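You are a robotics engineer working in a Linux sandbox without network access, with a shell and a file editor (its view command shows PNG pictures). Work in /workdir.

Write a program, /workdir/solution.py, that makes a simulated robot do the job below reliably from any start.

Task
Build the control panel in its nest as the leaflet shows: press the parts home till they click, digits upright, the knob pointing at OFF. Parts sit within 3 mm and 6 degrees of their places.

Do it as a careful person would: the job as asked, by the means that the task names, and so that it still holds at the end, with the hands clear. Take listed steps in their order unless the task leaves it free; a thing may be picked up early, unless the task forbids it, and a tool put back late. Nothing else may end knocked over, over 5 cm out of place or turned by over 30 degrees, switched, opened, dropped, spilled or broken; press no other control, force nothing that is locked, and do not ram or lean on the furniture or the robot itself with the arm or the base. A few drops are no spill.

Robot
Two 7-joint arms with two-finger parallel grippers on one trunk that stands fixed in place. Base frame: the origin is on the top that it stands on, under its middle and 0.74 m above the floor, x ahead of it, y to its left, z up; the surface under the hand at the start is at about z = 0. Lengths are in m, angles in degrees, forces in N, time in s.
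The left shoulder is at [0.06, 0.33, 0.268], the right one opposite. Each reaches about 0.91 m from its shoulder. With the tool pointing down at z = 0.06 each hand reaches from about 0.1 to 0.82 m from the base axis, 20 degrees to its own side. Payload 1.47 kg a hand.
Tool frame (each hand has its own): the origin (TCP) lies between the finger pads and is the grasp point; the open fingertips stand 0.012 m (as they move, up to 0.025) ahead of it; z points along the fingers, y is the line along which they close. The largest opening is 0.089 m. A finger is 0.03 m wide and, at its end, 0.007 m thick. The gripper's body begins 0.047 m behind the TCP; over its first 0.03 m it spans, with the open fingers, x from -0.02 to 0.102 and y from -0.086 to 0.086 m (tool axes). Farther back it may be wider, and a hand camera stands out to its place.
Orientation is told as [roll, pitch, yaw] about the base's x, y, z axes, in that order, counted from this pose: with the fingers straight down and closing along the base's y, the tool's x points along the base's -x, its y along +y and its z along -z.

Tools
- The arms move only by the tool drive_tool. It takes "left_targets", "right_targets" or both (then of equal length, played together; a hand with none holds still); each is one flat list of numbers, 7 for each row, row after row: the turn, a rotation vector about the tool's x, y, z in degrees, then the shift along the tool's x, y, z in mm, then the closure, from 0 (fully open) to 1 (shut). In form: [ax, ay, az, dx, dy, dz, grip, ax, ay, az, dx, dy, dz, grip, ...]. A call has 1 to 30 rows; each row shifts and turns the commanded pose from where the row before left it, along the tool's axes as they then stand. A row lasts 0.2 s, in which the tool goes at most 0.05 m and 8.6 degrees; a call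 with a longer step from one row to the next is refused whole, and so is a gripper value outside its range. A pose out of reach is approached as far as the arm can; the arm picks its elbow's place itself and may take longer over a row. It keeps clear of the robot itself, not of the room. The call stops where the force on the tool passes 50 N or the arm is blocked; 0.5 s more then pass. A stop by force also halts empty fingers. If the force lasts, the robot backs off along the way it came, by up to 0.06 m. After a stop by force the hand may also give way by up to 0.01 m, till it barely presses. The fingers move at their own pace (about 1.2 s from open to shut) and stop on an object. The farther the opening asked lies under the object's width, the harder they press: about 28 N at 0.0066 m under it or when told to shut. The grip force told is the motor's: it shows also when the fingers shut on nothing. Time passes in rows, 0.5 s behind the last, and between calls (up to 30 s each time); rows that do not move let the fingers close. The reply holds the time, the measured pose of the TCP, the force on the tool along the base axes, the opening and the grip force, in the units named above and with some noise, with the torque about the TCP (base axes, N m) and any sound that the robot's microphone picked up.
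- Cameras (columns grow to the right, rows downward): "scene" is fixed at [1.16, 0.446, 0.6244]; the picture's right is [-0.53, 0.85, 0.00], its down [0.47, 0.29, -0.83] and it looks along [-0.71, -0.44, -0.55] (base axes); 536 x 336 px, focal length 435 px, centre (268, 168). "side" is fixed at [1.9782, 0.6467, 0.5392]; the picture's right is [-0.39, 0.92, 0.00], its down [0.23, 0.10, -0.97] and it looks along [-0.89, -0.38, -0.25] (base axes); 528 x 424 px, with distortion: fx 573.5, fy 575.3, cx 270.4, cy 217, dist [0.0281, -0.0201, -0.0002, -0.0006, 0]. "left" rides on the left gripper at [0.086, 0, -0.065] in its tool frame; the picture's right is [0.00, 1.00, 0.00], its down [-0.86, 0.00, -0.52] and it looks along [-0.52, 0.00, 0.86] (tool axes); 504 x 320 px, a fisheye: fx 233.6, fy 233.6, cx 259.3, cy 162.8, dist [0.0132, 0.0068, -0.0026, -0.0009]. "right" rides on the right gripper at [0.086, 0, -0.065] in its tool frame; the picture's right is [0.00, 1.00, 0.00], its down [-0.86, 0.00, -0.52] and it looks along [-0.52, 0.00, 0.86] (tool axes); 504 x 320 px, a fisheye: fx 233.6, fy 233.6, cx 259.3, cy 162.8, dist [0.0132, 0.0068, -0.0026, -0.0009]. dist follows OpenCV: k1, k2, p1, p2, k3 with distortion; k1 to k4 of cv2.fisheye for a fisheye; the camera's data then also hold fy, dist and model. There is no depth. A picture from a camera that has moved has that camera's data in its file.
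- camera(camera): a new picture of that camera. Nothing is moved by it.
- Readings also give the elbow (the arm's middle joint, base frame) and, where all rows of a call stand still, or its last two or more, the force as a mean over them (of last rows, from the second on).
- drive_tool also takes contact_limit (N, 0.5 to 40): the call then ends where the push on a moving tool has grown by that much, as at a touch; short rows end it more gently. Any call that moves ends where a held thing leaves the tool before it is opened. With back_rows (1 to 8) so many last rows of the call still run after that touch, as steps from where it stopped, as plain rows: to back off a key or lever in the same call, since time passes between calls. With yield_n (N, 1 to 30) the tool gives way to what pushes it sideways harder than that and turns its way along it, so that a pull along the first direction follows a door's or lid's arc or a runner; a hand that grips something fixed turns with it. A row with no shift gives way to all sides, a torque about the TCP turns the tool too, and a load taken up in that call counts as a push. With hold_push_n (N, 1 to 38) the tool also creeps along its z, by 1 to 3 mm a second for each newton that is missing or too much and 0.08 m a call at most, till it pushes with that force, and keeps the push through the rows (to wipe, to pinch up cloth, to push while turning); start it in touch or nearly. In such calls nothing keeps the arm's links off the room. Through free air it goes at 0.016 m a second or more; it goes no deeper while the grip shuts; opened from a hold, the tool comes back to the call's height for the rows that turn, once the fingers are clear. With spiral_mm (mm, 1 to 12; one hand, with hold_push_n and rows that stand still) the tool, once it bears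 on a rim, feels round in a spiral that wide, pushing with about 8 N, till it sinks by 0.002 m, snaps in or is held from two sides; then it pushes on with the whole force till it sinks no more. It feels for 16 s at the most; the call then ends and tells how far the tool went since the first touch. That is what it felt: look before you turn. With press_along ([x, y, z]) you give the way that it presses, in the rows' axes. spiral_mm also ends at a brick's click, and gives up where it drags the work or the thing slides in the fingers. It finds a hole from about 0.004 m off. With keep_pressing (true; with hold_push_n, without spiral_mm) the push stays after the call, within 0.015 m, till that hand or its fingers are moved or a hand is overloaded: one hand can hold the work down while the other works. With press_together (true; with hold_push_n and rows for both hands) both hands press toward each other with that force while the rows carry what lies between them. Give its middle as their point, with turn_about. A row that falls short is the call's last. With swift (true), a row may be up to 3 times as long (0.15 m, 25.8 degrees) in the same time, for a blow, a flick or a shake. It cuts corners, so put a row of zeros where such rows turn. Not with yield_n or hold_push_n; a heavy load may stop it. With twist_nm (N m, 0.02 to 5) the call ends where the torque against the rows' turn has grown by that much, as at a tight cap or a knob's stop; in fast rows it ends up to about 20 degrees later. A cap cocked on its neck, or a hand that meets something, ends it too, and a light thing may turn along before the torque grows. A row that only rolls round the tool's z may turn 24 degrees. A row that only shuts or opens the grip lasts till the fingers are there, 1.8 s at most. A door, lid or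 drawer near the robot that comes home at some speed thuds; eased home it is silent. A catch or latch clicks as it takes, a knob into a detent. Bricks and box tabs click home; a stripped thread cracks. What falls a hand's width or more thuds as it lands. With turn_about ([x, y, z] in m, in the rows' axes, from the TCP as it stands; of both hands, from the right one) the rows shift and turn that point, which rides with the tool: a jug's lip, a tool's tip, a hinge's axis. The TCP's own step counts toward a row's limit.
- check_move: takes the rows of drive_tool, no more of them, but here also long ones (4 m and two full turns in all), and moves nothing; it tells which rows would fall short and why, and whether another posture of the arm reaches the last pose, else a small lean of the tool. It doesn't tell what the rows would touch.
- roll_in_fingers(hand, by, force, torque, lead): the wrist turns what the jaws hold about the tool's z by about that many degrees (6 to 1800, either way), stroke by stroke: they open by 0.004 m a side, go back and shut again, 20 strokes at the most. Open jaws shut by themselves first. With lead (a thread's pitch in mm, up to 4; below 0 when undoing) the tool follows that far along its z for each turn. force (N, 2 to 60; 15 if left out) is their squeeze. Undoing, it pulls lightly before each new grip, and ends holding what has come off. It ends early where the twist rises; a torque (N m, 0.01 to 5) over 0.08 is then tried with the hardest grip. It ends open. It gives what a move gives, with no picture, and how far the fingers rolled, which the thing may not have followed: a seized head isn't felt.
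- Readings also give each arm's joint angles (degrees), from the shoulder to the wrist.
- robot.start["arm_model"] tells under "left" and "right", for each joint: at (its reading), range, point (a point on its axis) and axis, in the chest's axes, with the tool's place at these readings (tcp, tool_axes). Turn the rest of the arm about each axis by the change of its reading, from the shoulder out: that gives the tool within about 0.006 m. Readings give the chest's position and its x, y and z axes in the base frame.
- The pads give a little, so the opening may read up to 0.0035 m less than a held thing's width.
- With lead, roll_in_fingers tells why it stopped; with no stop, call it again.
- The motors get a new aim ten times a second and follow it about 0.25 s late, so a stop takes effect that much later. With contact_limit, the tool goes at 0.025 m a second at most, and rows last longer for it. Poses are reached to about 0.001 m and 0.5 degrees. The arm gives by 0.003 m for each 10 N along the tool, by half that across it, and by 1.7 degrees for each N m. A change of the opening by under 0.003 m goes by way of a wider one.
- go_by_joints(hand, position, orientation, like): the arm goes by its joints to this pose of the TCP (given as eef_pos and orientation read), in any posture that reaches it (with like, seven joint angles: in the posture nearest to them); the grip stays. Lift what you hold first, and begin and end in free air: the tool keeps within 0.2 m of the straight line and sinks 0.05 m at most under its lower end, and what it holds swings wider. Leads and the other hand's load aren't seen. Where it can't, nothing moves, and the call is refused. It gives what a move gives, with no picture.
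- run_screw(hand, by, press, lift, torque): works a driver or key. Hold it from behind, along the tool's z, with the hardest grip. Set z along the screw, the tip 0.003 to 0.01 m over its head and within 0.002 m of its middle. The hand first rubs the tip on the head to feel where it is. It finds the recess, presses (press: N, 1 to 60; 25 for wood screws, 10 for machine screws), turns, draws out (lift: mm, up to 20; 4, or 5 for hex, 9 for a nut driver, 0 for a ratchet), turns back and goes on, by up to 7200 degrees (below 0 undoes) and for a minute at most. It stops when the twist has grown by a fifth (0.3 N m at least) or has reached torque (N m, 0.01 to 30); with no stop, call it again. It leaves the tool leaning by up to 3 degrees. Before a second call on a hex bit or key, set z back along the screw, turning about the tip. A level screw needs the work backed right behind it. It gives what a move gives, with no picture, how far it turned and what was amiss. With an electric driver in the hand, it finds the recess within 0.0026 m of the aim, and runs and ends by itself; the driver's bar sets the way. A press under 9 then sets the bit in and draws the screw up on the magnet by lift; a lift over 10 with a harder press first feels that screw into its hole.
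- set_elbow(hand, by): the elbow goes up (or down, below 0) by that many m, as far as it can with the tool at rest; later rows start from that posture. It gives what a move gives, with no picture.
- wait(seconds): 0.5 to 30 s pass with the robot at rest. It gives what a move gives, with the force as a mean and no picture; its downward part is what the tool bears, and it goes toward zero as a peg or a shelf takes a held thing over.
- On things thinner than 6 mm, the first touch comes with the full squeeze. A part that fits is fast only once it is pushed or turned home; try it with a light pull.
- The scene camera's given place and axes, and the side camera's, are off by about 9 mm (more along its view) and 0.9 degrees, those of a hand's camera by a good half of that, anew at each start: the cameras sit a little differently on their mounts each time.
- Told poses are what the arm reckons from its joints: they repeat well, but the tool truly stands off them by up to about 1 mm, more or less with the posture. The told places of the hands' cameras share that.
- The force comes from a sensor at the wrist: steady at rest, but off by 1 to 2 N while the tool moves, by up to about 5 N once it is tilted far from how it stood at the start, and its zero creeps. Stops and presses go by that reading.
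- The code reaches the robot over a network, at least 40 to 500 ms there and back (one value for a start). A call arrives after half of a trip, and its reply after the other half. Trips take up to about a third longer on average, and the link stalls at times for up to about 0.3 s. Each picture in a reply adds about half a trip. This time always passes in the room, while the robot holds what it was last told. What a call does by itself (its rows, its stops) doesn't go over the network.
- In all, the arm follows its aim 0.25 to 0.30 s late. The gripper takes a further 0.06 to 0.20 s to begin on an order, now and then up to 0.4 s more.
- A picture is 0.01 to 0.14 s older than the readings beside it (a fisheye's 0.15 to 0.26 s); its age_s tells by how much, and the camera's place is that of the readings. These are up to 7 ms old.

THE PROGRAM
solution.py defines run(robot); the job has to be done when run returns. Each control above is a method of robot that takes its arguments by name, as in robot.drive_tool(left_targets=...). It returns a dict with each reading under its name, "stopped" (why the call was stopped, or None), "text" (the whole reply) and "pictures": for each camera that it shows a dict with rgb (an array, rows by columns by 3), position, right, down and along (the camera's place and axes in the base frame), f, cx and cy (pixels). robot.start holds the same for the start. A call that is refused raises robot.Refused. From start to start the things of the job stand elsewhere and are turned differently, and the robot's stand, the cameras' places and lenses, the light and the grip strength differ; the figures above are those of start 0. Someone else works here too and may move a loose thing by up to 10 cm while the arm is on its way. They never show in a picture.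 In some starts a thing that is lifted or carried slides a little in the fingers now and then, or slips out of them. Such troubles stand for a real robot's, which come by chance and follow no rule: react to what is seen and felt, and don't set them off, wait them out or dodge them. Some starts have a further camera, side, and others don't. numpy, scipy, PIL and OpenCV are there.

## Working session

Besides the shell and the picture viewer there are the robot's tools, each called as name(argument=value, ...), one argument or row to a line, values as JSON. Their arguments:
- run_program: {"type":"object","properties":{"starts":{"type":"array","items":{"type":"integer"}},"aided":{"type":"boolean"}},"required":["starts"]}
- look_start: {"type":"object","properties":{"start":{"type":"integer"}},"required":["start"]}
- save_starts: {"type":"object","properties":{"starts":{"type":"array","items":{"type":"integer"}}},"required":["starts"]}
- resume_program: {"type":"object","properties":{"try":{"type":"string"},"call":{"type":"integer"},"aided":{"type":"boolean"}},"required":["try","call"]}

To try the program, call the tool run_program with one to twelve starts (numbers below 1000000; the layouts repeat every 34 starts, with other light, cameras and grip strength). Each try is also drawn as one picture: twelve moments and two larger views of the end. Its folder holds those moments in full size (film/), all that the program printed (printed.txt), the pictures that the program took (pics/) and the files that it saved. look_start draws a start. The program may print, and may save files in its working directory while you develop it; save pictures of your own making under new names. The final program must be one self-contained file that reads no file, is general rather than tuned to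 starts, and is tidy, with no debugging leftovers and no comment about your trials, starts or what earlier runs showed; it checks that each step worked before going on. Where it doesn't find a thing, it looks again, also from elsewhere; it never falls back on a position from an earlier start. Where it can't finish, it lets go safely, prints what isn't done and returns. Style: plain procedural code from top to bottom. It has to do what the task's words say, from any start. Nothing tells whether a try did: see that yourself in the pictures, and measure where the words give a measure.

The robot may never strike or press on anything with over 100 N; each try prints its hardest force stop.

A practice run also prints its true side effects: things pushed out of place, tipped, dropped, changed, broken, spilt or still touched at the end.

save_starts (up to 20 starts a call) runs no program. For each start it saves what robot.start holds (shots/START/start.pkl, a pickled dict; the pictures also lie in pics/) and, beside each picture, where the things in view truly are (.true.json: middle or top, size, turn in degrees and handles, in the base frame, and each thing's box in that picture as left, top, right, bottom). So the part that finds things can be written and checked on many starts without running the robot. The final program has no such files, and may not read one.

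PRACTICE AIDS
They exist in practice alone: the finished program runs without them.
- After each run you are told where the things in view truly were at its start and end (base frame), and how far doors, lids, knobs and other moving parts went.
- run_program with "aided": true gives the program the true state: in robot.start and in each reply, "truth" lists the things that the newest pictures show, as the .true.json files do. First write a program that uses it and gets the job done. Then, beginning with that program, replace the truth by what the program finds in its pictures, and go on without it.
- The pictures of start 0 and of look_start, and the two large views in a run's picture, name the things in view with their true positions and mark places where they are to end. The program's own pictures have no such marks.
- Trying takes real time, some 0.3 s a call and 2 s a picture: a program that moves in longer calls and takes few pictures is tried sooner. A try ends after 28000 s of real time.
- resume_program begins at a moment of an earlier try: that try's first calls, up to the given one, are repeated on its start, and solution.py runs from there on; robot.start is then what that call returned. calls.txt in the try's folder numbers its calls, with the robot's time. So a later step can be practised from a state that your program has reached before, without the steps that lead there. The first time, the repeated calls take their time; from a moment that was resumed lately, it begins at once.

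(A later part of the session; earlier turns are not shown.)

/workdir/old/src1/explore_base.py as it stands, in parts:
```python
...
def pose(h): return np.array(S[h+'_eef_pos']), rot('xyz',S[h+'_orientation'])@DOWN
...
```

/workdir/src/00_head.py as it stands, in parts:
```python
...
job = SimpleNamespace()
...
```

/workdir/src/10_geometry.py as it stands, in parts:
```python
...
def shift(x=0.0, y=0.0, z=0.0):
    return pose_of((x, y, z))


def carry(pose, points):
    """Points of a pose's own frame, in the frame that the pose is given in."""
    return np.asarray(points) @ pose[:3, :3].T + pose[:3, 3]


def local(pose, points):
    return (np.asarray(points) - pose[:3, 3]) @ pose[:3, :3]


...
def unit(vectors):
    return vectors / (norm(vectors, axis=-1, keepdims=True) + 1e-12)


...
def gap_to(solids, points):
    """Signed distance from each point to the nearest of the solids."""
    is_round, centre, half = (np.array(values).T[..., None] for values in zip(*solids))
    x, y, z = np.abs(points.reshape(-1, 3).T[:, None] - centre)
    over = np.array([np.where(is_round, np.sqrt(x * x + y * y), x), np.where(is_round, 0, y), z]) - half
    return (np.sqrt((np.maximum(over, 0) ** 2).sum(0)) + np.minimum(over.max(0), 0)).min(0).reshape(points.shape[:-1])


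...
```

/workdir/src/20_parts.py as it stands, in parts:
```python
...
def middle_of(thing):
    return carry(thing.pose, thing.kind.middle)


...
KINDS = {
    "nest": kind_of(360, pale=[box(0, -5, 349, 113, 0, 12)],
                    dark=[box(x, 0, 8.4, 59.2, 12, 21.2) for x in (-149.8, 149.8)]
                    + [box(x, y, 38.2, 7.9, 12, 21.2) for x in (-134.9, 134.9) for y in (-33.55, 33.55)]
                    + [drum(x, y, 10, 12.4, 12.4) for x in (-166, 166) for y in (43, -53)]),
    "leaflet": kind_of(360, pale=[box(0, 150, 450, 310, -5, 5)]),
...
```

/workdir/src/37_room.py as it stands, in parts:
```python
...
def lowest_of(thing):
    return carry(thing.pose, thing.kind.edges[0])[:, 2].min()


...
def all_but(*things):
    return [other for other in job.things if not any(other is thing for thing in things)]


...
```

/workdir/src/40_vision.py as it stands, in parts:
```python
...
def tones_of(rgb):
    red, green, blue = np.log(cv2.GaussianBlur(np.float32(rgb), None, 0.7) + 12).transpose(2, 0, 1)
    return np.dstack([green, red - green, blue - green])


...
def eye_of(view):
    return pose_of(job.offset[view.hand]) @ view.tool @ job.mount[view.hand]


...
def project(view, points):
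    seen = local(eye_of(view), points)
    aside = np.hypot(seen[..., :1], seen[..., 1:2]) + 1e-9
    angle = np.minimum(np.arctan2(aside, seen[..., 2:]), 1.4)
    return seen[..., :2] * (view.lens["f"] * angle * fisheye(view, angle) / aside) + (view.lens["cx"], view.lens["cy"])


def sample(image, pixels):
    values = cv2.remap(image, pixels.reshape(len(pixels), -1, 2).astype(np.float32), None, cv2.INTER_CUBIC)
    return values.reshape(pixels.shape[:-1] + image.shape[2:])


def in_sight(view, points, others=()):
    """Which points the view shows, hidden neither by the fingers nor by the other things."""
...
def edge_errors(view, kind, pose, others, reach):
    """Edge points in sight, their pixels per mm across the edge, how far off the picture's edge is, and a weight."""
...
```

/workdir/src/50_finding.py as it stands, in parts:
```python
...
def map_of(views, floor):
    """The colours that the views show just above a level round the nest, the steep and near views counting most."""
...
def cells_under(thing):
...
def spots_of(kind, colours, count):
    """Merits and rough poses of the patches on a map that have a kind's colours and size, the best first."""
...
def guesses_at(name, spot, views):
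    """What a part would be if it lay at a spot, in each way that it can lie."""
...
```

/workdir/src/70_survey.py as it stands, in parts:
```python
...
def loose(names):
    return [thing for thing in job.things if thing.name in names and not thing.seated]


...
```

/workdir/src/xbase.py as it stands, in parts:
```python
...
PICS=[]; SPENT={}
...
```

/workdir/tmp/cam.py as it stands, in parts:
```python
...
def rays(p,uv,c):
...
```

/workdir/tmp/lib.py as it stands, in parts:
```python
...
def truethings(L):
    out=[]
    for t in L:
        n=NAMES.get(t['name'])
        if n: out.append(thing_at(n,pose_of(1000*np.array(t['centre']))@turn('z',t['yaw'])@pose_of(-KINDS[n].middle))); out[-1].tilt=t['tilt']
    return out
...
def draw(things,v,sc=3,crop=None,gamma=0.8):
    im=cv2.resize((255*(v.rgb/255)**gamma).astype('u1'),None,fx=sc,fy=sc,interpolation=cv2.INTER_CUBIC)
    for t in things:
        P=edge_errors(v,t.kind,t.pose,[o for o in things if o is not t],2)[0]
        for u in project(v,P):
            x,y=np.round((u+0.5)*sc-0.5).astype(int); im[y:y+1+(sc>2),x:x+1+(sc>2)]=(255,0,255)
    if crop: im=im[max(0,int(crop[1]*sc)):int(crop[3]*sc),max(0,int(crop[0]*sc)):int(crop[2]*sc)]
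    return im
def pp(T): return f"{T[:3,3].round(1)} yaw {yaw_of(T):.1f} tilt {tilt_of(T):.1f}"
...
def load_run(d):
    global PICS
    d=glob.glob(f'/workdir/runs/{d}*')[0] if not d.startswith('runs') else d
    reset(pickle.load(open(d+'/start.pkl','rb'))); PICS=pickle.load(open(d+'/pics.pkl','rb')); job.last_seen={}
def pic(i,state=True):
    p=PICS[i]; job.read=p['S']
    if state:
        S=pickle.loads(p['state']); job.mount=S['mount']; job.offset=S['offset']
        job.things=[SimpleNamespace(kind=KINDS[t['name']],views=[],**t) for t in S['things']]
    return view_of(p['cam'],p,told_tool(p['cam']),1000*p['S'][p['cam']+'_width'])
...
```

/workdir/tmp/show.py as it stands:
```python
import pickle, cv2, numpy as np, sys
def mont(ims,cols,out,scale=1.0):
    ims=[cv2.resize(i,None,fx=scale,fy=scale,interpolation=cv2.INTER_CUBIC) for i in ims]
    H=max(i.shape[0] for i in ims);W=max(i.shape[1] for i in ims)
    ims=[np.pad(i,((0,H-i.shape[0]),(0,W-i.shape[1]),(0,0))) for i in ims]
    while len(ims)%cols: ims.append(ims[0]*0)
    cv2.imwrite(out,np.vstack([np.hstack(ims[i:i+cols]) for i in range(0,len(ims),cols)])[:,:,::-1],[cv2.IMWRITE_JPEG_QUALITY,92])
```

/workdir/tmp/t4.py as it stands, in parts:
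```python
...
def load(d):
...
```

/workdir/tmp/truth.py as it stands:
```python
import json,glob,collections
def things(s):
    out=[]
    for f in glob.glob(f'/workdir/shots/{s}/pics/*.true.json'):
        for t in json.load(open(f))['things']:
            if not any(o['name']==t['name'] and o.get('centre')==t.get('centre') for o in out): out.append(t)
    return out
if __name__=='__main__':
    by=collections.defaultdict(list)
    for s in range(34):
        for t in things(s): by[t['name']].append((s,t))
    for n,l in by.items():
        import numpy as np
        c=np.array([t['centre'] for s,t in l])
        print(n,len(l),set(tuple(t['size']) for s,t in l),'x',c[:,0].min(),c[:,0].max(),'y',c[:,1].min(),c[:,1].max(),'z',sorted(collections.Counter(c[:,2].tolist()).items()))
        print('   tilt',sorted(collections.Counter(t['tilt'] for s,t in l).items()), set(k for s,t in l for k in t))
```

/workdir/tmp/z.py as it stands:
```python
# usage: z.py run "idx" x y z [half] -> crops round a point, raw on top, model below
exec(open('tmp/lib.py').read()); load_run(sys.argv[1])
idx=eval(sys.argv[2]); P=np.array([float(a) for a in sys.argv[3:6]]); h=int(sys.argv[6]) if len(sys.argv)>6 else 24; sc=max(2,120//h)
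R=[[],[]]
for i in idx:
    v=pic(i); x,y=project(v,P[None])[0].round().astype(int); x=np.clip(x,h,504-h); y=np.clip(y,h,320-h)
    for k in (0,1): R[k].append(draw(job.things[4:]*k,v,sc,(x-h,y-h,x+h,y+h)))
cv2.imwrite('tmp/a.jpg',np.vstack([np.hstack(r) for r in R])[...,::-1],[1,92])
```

View /workdir/tmp/a.jpg

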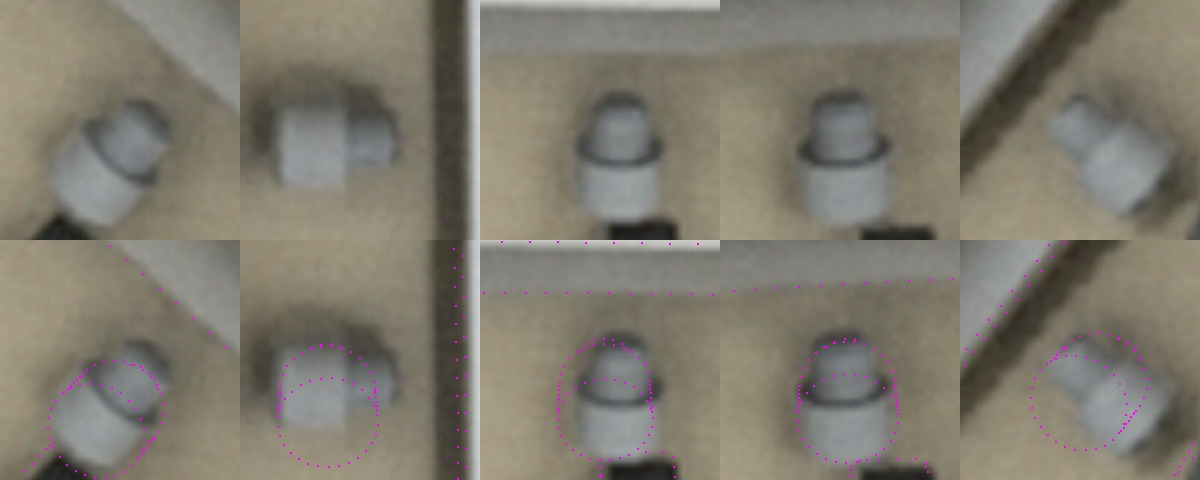

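```bash
cd /workdir; cat > tmp/t7.py <<'E'
exec(open('tmp/lib.py').read()); load_run('022_start33')
job.views=[pic(80),pic(81)]; xy=np.array([348,-66.]); n='grey button'
job.things=all_but(min(loose([n]),key=lambda t:norm(middle_of(t)[:2]-xy)))
G=guesses_at(n,shift(*xy),job.views); print([pp(g.pose) for g in G]); print([t for t in PICS[81]['truth'] if 'grey' in t['name'] and t['tilt']>10])
R=[]
for v in job.views:
    x,y=project(v,np.array([[348,-66,7.]]))[0].round().astype(int); h=20
    r=[draw([g],v,6,(x-h,y-h,x+h,y+h)) for g in G]
    c=v.colours[y-h:y+h,x-h:x+h][...,[0,1,2]]; r.append(cv2.resize(np.uint8(255*c),None,fx=6,fy=6,interpolation=0))
    f=np.abs(v.field[y-h:y+h,x-h:x+h]); r.append(cv2.resize(np.uint8(255*np.dstack([f]*3)),None,fx=6,fy=6,interpolation=0))
    R.append(np.hstack(r))
cv2.imwrite('tmp/a.jpg',np.vstack(R)[...,::-1],[1,92])
E
python tmp/t7.py
```

```text
['[348.2 -69.7  -0. ] yaw 109.6 tilt 0.0', '[351.4 -61.9   7. ] yaw -5.4 tilt 90.0', '[350.6 -73.   18. ] yaw 64.8 tilt 180.0']
[{'name': 'grey option button', 'centre': [0.35, -0.071, 0.007], 'size': [0.014, 0.014, 0.018], 'yaw': -2.0, 'tilt': 90, 'foot_top_z': [-0.001, 0.015]}]
```

View /workdir/tmp/a.jpg

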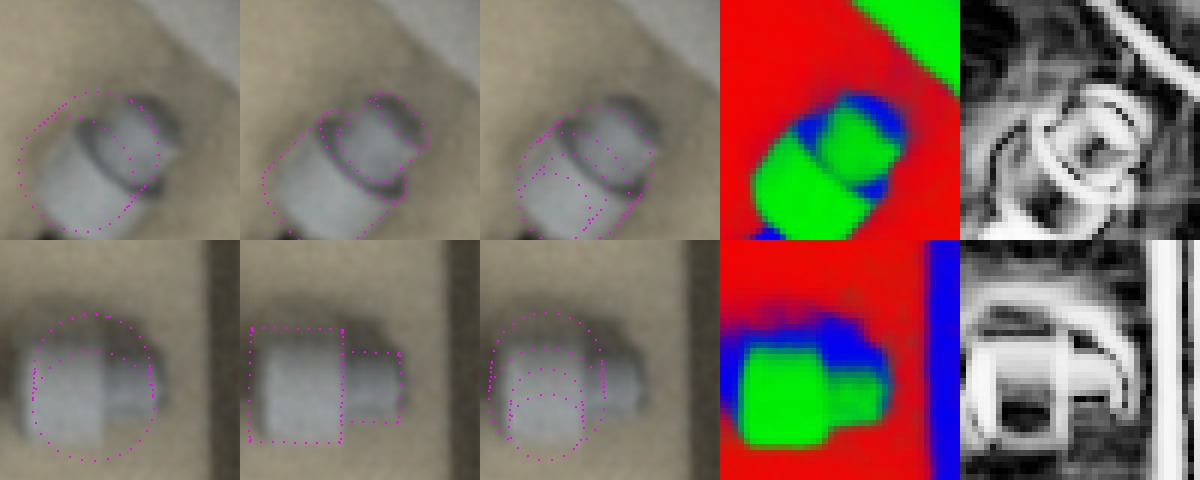

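```bash
cd /workdir; cat > tmp/t6.py <<'E'
# scores of all rests at each close look of finished runs
exec(open('tmp/lib.py').read())
import re
def sharp(thing):
    hits=[]
    for view in thing.views:
        points,rates,error,weight=edge_errors(view,thing.kind,thing.pose,job.things,2)
        hits+=list(weight)
    return np.mean(hits)
def cast(solids,eye,rays):
    best=np.full(len(rays),np.inf)
    for is_round,centre,half in solids:
        start,enter,leave=eye-centre,0,9
        if is_round:
            square=rays[:,0]**2+rays[:,1]**2; along=rays[:,:2]@start[:2]
            root=np.sqrt(np.maximum(along**2-square*(start[:2]@start[:2]-half[0]**2),0)); enter,leave=(-along-root)/square,(-along+root)/square
        for axis in range(2*is_round,3):
            middle,span=-start[axis]/rays[:,axis],half[axis]/np.abs(rays[:,axis]); enter,leave=np.maximum(enter,middle-span),np.minimum(leave,middle+span)
        best=np.minimum(best,np.where(enter<leave,enter,np.inf))
    return best
def shading(thing,centre):
    r=norm(thing.kind.size)/2+3; span=np.arange(-r,r,0.6); n=len(span); res=tot=0
    across=np.dstack(np.meshgrid(span,span,[0])).reshape(-1,3)
    for view in thing.views:
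        eye=eye_of(view); points=centre+across@eye[:3,:3].T; seen=in_sight(view,points+(points-eye[:3,3])*0.08,job.things)&(norm(across,axis=1)<r)
        tones=sample(tones_of(view.rgb),project(view,points).reshape(n,n,2)).reshape(-1,3)*(1,3,3)
        e=local(thing.pose,eye[:3,3]); rays=local(thing.pose,points)-e; t=cast(thing.kind.solids,e,rays); m=np.isfinite(t)
        P=e+rays*np.where(m,t,0)[:,None]; N=unit(gap_to(thing.kind.solids,P[:,None]+1e-3*np.eye(3))-gap_to(thing.kind.solids,P)[:,None])
        A=np.c_[m,N*m[:,None]].reshape(n,n,4).astype('f4'); A=cv2.GaussianBlur(A,None,1.3).reshape(-1,4)
        floor=eye[:3,3]+(points-eye[:3,3])*((lowest_of(thing)-eye[2,3])/(points-eye[:3,3])[:,2:]); g=np.maximum(gap_to(thing.kind.solids,local(thing.pose,floor)),0)
        out=1-A[:,:1]; A=np.c_[A,out,out*np.exp(-g/5)[:,None]*np.c_[np.ones(len(g)),unit(floor-centre)[:,:2]]][seen]; y=tones[seen]
        res+=((y-A@np.linalg.lstsq(A,y,rcond=None)[0])**2).sum(); tot+=((y-y.mean(0))**2).sum()
    return 1-res/tot
def one(d):
  load_run(d); out=[]
  for l in open(d+('/log.txt' if os.path.exists(d+'/log.txt') else '/printed.txt')):
    m=re.match(r'\d+/(\d+) ([A-Z ]+) \[ *(\S+) +(\S+)',l)
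    if not m or KINDS[m[2].lower()].large: continue
    i,n,xy=int(m[1]),m[2].lower(),np.array([float(m[3]),float(m[4])])
    job.views=[pic(i-2),pic(i-1)]; t=min(truethings(PICS[i-1]['truth']),key=lambda t:norm(middle_of(t)[:2]-xy))
    job.things=all_but(min(loose([n]),key=lambda t:norm(middle_of(t)[:2]-xy)))
    G=guesses_at(n,shift(*(middle_of(t)[:2] if t.name==n else xy)),job.views); c=np.mean([middle_of(g) for g in G],0)
    out.append(f"{i} {n[:6]} true {t.tilt}: "+'  '.join(f"{g.score:.2f}/{sharp(g):.2f}/{shading(g,c):.2f}" for g in G))
  return '\n'.join(out)
from multiprocessing import Pool
print(*Pool(2).map(one,sorted(glob.glob('runs/'+sys.argv[1])),1),sep='\n')
E
python tmp/t6.py '022*'
```

```text
33 buzzer true 0: 0.78/0.60/0.79  0.59/0.41/0.58  0.78/0.61/0.79
37 buzzer true 90: 0.62/0.29/0.82  0.72/0.48/0.91  0.68/0.29/0.82
29 buzzer true 0: 0.78/0.58/0.65  0.70/0.47/0.64  0.74/0.61/0.65
34 relay true 0: 0.71/0.70/0.70  0.45/0.68/0.71  0.58/0.67/0.70  0.49/0.52/0.70
39 relay true 0: 0.67/0.76/0.74  0.40/0.59/0.74  0.54/0.70/0.74  0.46/0.49/0.72
44 displa true 0: 0.66/0.66/0.52  0.43/0.72/0.52  0.51/0.69/0.52  0.27/0.22/0.31
49 ring true 0: 0.90/0.61/0.65  0.39/0.16/0.50  0.73/0.62/0.65
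53 ring true 0: 0.80/0.49/0.65  0.38/0.19/0.60  0.63/0.50/0.65
67 grey b true 0: 0.61/0.45/0.94  0.39/0.28/0.70  0.49/0.35/0.76
72 grey b true 0: 0.67/0.32/0.92  0.45/0.25/0.65  0.56/0.26/0.86
77 grey b true 0: 0.62/0.50/0.76  0.39/0.26/0.57  0.44/0.25/0.57
82 grey b true 90: 0.50/0.32/0.72  0.50/0.45/0.85  0.49/0.33/0.71
85 grey b true 90: 0.46/0.27/0.64  0.47/0.43/0.77  0.46/0.26/0.65
89 grey b true 0: 0.59/0.38/0.89  0.42/0.22/0.57  0.46/0.26/0.66
```

```bash
cd /workdir
ls -la src; sed -n '285,300p;470,480p' runs/022_start33/calls.txt | cut -c1-150; grep -n "left the tool" runs/022_start33/trace.txt | cut -c1-330; grep -E "^(29[0-7]|47[2-7]) " runs/022_start33/trace.txt | cut -c1-260; cat tmp/ev.py
```

```text
total 96
drwxr-xr-x 2 agent agent 4096 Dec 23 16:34 .
drwxr-xr-x 9 agent agent 4096 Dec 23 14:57 ..
-rw-r--r-- 1 agent agent  545 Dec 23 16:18 00_head.py
-rw-r--r-- 1 agent agent 5523 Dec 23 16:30 10_geometry.py
-rw-r--r-- 1 agent agent 5332 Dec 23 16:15 20_parts.py
-rw-r--r-- 1 agent agent 3737 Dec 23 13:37 30_arms.py
-rw-r--r-- 1 agent agent  822 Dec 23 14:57 35_gripper.py
-rw-r--r-- 1 agent agent 3562 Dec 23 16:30 37_room.py
-rw-r--r-- 1 agent agent 9730 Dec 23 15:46 40_vision.py
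-rw-r--r-- 1 agent agent 7495 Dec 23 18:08 50_finding.py
-rw-r--r-- 1 agent agent 6741 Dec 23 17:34 60_moves.py
-rw-r--r-- 1 agent agent 5052 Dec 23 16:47 70_survey.py
-rw-r--r-- 1 agent agent 8126 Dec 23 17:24 75_grips.py
-rw-r--r-- 1 agent agent 5946 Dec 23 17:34 80_handling.py
-rw-r--r-- 1 agent agent 2798 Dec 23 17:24 xbase.py
285 538.4 s go_by_joints
286 540.2 s drive_tool
287 541.3 s wait
288 541.3 s camera
289 542.9 s drive_tool
290 544.1 s drive_tool
291 545.3 s drive_tool
292 547.1 s drive_tool
293 549.2 s drive_tool
294 551.2 s drive_tool
295 552.2 s go_by_joints
296 554.8 s go_by_joints
297 556.8 s go_by_joints
298 560.1 s go_by_joints
299 561.2 s wait
300 561.2 s camera
470 842.1 s drive_tool
471 843.4 s drive_tool
472 844.6 s drive_tool
473 846.4 s drive_tool
474 848.2 s drive_tool
475 850.2 s drive_tool
476 852.8 s go_by_joints
177:295 go_by l {} [ 217.  -210.9   97.3] [-12.5, 0.4, 166.4] w 50.0 F [0.6, 0.1, 0.1] [ 56  37  26  89 -22  70  75] stopped (left hand): the held thing left the tool; the commanded pose is now the measured one 
296:476 go_by r {} [352.4  23.7 136.5] [-0.1, -0.2, 168.1] w 5.9 F [-0.5, 0.0, 0.2] [ 44   5   7 127   0  48  63] stopped (right hand): the held thing left the tool; the commanded pose is now the measured one 
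290 drive l {} [ 217.5 -202.6   60.3] [-12.1, 0.0, 165.9] w 74.0 F [-0.1, 0.1, -0.3] [ 55  39  26  93 -24  64  76]  
291 drive l {} [ 217.5 -202.6   60.2] [-12.1, 0.0, 166.4] w 74.0 F [-0.1, -0.3, -0.2] [ 55  39  26  93 -24  64  76]  
292 drive l {'contact_limit': 6} [ 219.8 -197.2   33.5] [-12.1, 0.0, 166.4] w 74.0 F [0.1, 0.1, -0.1] [ 55  40  25  95 -25  61  77]  
293 drive l {} [ 219.8 -197.3   33.6] [-12.5, 0.4, 166.4] w 58.1 F [0.4, -0.3, -0.2] [ 55  40  25  95 -25  61  77]  
294 drive l {} [ 216.5 -210.8   97.7] [-12.4, 0.4, 166.4] w 50.0 F [-0.3, -0.3, -0.5] [ 56  37  26  90 -22  70  76]  
295 go_by l {} [ 217.  -210.9   97.3] [-12.5, 0.4, 166.4] w 50.0 F [0.6, 0.1, 0.1] [ 56  37  26  89 -22  70  75] stopped (left hand): the held thing left the tool; the commanded pose is now the measured one 
296 go_by l {} [350.9 284.6 180.3] [-41.5, -55.8, 177.1] w 49.6 F [0.4, 0.6, -1.7] [ 24  19   4 114 -22 109   8]  
297 go_by l {} [279.6 330.1 430.1] [0.1, 0.1, 180.0] w 49.6 F [-0.5, 0.5, -0.1] [  0 -44   0 120   0 105   0]  
472 drive r {} [317.7  81.2  63. ] [-0.1, 0.0, 88.7] w 24.4 F [-0.6, 0.0, 0.3] [ 56  17   2 125  -1  38 150]  
473 drive r {'contact_limit': 6} [317.8  80.5  35.8] [0.4, 0.2, 88.7] w 24.4 F [-0.2, 0.2, 0.4] [ 56  21   2 125  -1  34 150]  
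474 drive r {} [317.6  80.4  36. ] [0.4, 0.2, 88.2] w 14.1 F [-0.1, 0.2, 0.4] [ 56  21   2 125  -1  34 150]  
475 drive r {} [317.6  79.8 101. ] [0.4, 0.2, 88.2] w 14.1 F [-0.3, 0.3, 0.1] [ 56  13   2 123   0  44 150]  
476 go_by r {} [352.4  23.7 136.5] [-0.1, -0.2, 168.1] w 5.9 F [-0.5, 0.0, 0.2] [ 44   5   7 127   0  48  63] stopped (right hand): the held thing left the tool; the commanded pose is now the measured one 
def compare(s,T=None):
    T=T or truethings(TR.things(s)); o=[]; used=[]
    for t in T:
        c=[g for g in job.things if g.name==t.name]; g=min(c,key=lambda g:norm(middle_of(g)-middle_of(t)),default=None)
        e=norm(middle_of(g)-middle_of(t)) if g else 99
        if e>11: o.append(f"MISS {t.name} {middle_of(t)[:2]}"); continue
        used.append(g)
        if e>4 or getattr(g,'rank',9)<1.1: o.append(f"{t.name} {getattr(g,'rank',0):.2f} e{e:.1f}")
    return o+[f"+{g.name} {getattr(g,"rank",0):.2f} {middle_of(g)[:2].round()}" for g in job.things if g.name in PARTS and not any(g is u for u in used)]
```

```bash
cd /workdir; python tmp/z.py 022_start28 "[31,32,33]" 534 247 10 18; cp tmp/a.jpg tmp/b.jpg;  python tmp/z.py 022_start28 "[35,36,37]" 415 147 7 18; cp tmp/a.jpg tmp/c.jpg; python tmp/z.py 022_start28 "[39,40,41]" 378 170 9 18; python - <<'E'
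import cv2,numpy as np
I=[cv2.imread(f'/workdir/tmp/{k}.jpg') for k in 'bca']
cv2.imwrite('/workdir/tmp/a.jpg',np.vstack([i[:i.shape[0]//2] for i in I]))
E
python - <<'E'
import pickle
P=pickle.load(open('/workdir/runs/022_start28/pics.pkl','rb'))
for i in (32,36,39,40): print(i,[t for t in P[i]['truth'] if t['name']=='buzzer'])
E
```

```text
32 [{'name': 'buzzer', 'centre': [0.535, 0.248, 0.009], 'size': [0.014, 0.014, 0.017], 'yaw': -4.0, 'tilt': 0, 'foot_top_z': [0.0, 0.017]}]
36 [{'name': 'buzzer', 'centre': [0.407, 0.146, 0.007], 'size': [0.014, 0.014, 0.017], 'yaw': -90.0, 'tilt': 90, 'foot_top_z': [-0.001, 0.016]}]
39 [{'name': 'buzzer', 'centre': [0.405, 0.145, 0.009], 'size': [0.014, 0.014, 0.017], 'yaw': 54.0, 'tilt': 180, 'foot_top_z': [0.0, 0.017]}]
40 [{'name': 'buzzer', 'centre': [0.405, 0.145, 0.009], 'size': [0.014, 0.014, 0.017], 'yaw': 54.0, 'tilt': 180, 'foot_top_z': [0.0, 0.017]}]
```

```bash
cd /workdir; python tmp/z.py 022_start28 "[39,40,41]" 405 145 9 18; python - <<'E'
import cv2,numpy as np
I=[cv2.imread(f'/workdir/tmp/{k}.jpg') for k in 'bca']
cv2.imwrite('/workdir/tmp/a.jpg',np.vstack([i[:i.shape[0]//2] for i in I]))
E
cat > tmp/t.py <<'E'
exec(open('tmp/lib.py').read()); load_run('022_start28')
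for i in (38,39,40,41,42,43,44):
    pic(i); print(i,[ (pp(t.pose),round(t.score,2),round(getattr(t,'rank',0),2)) for t in loose(['buzzer'])])
job.views=[pic(39),pic(40)]; p=loose(['buzzer'])[0]; print(lowest_of(p)); job.things=all_but(p)
for fl in (0,12):
  colours=map_of(job.views,fl)
  for thing in job.things:
    if carry(thing.pose, thing.kind.solids[0][1])[2] > fl: colours[cells_under(thing)]=0
  for m,s in spots_of(p.kind,colours,4): print(fl,round(m,2),s[:2,3],[round(g.score,2) for g in guesses_at('buzzer',shift(z=fl)@s,job.views)])
print([(t.name,t.pose[:2,3].round()) for t in job.things])
E
python tmp/t.py
```

```text
38 [('[414.7 144.    7. ] yaw -100.5 tilt 90.0', np.float64(0.7), np.float64(1.52))]
39 [('[404.1 143.9   7.3] yaw 44.5 tilt 0.3', np.float64(0.7), np.float64(1.52))]
40 [('[404.1 143.9   7.3] yaw 44.5 tilt 0.3', np.float64(0.7), np.float64(1.52))]
41 [('[446.  -59.4  29. ] yaw 12.7 tilt 180.0', np.float64(0.58), np.float64(1.23))]
42 [('[446.  -59.4  29. ] yaw 12.7 tilt 180.0', np.float64(0.58), np.float64(1.23))]
43 [('[407.1 128.9  29. ] yaw 173.3 tilt 180.0', np.float64(0.66), np.float64(1.38))]
44 [('[407.1 128.9  29. ] yaw 173.3 tilt 180.0', np.float64(0.66), np.float64(1.38))]
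7.2333082856361886
0 0.86 [405. 144.] [np.float64(0.71), np.float64(0.62), np.float64(0.84)]
0 0.45 [246. -45.] [np.float64(0.38), np.float64(0.35), np.float64(0.43)]
0 0.42 [ 249. -144.] [np.float64(0.17), np.float64(0.51), np.float64(0.45)]
0 0.39 [276. -51.] [np.float64(0.37), np.float64(0.37), np.float64(0.38)]
12 0.65 [447. -63.] [np.float64(0.47), np.float64(0.5), np.float64(0.61)]
12 0.56 [408. 144.] [np.float64(0.5), np.float64(0.52), np.float64(0.57)]
12 0.51 [360. -30.] [np.float64(0.4), np.float64(0.47), np.float64(0.49)]
12 0.51 [408. -87.] [np.float64(0.38), np.float64(0.48), np.float64(0.42)]
[('column', array([ 60., 330.])), ('column', array([  60., -330.])), ('pole foot', array([0., 0.])), ('pole', array([-5.,  0.])), ('nest', array([519.,   0.])), ('tray', array([229.,  65.])), ('wall and meter', array([519.,  -0.])), ('fascia', array([251., -87.])), ('leaflet', array([ 468., -306.])), ('rack', array([ 357., -120.])), ('rack', array([ 684., -120.])), ('red button', array([271., 131.])), ('green button', array([194., 135.])), ('ring', array([766., 118.])), ('relay', array([ 728., -209.])), ('relay', array([755., -40.])), ('window', array([172., 187.])), ('grey button', array([ 443., -199.])), ('grey button', array([552., 201.])), ('grey button', array([458., 212.])), ('grey button', array([320., 157.])), ('grey button', array([258., 173.])), ('display', array([840., 205.])), ('knob', array([ 379., -230.])), ('housing', array([519.,  -1.])), ('board', array([519.,   1.]))]
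```

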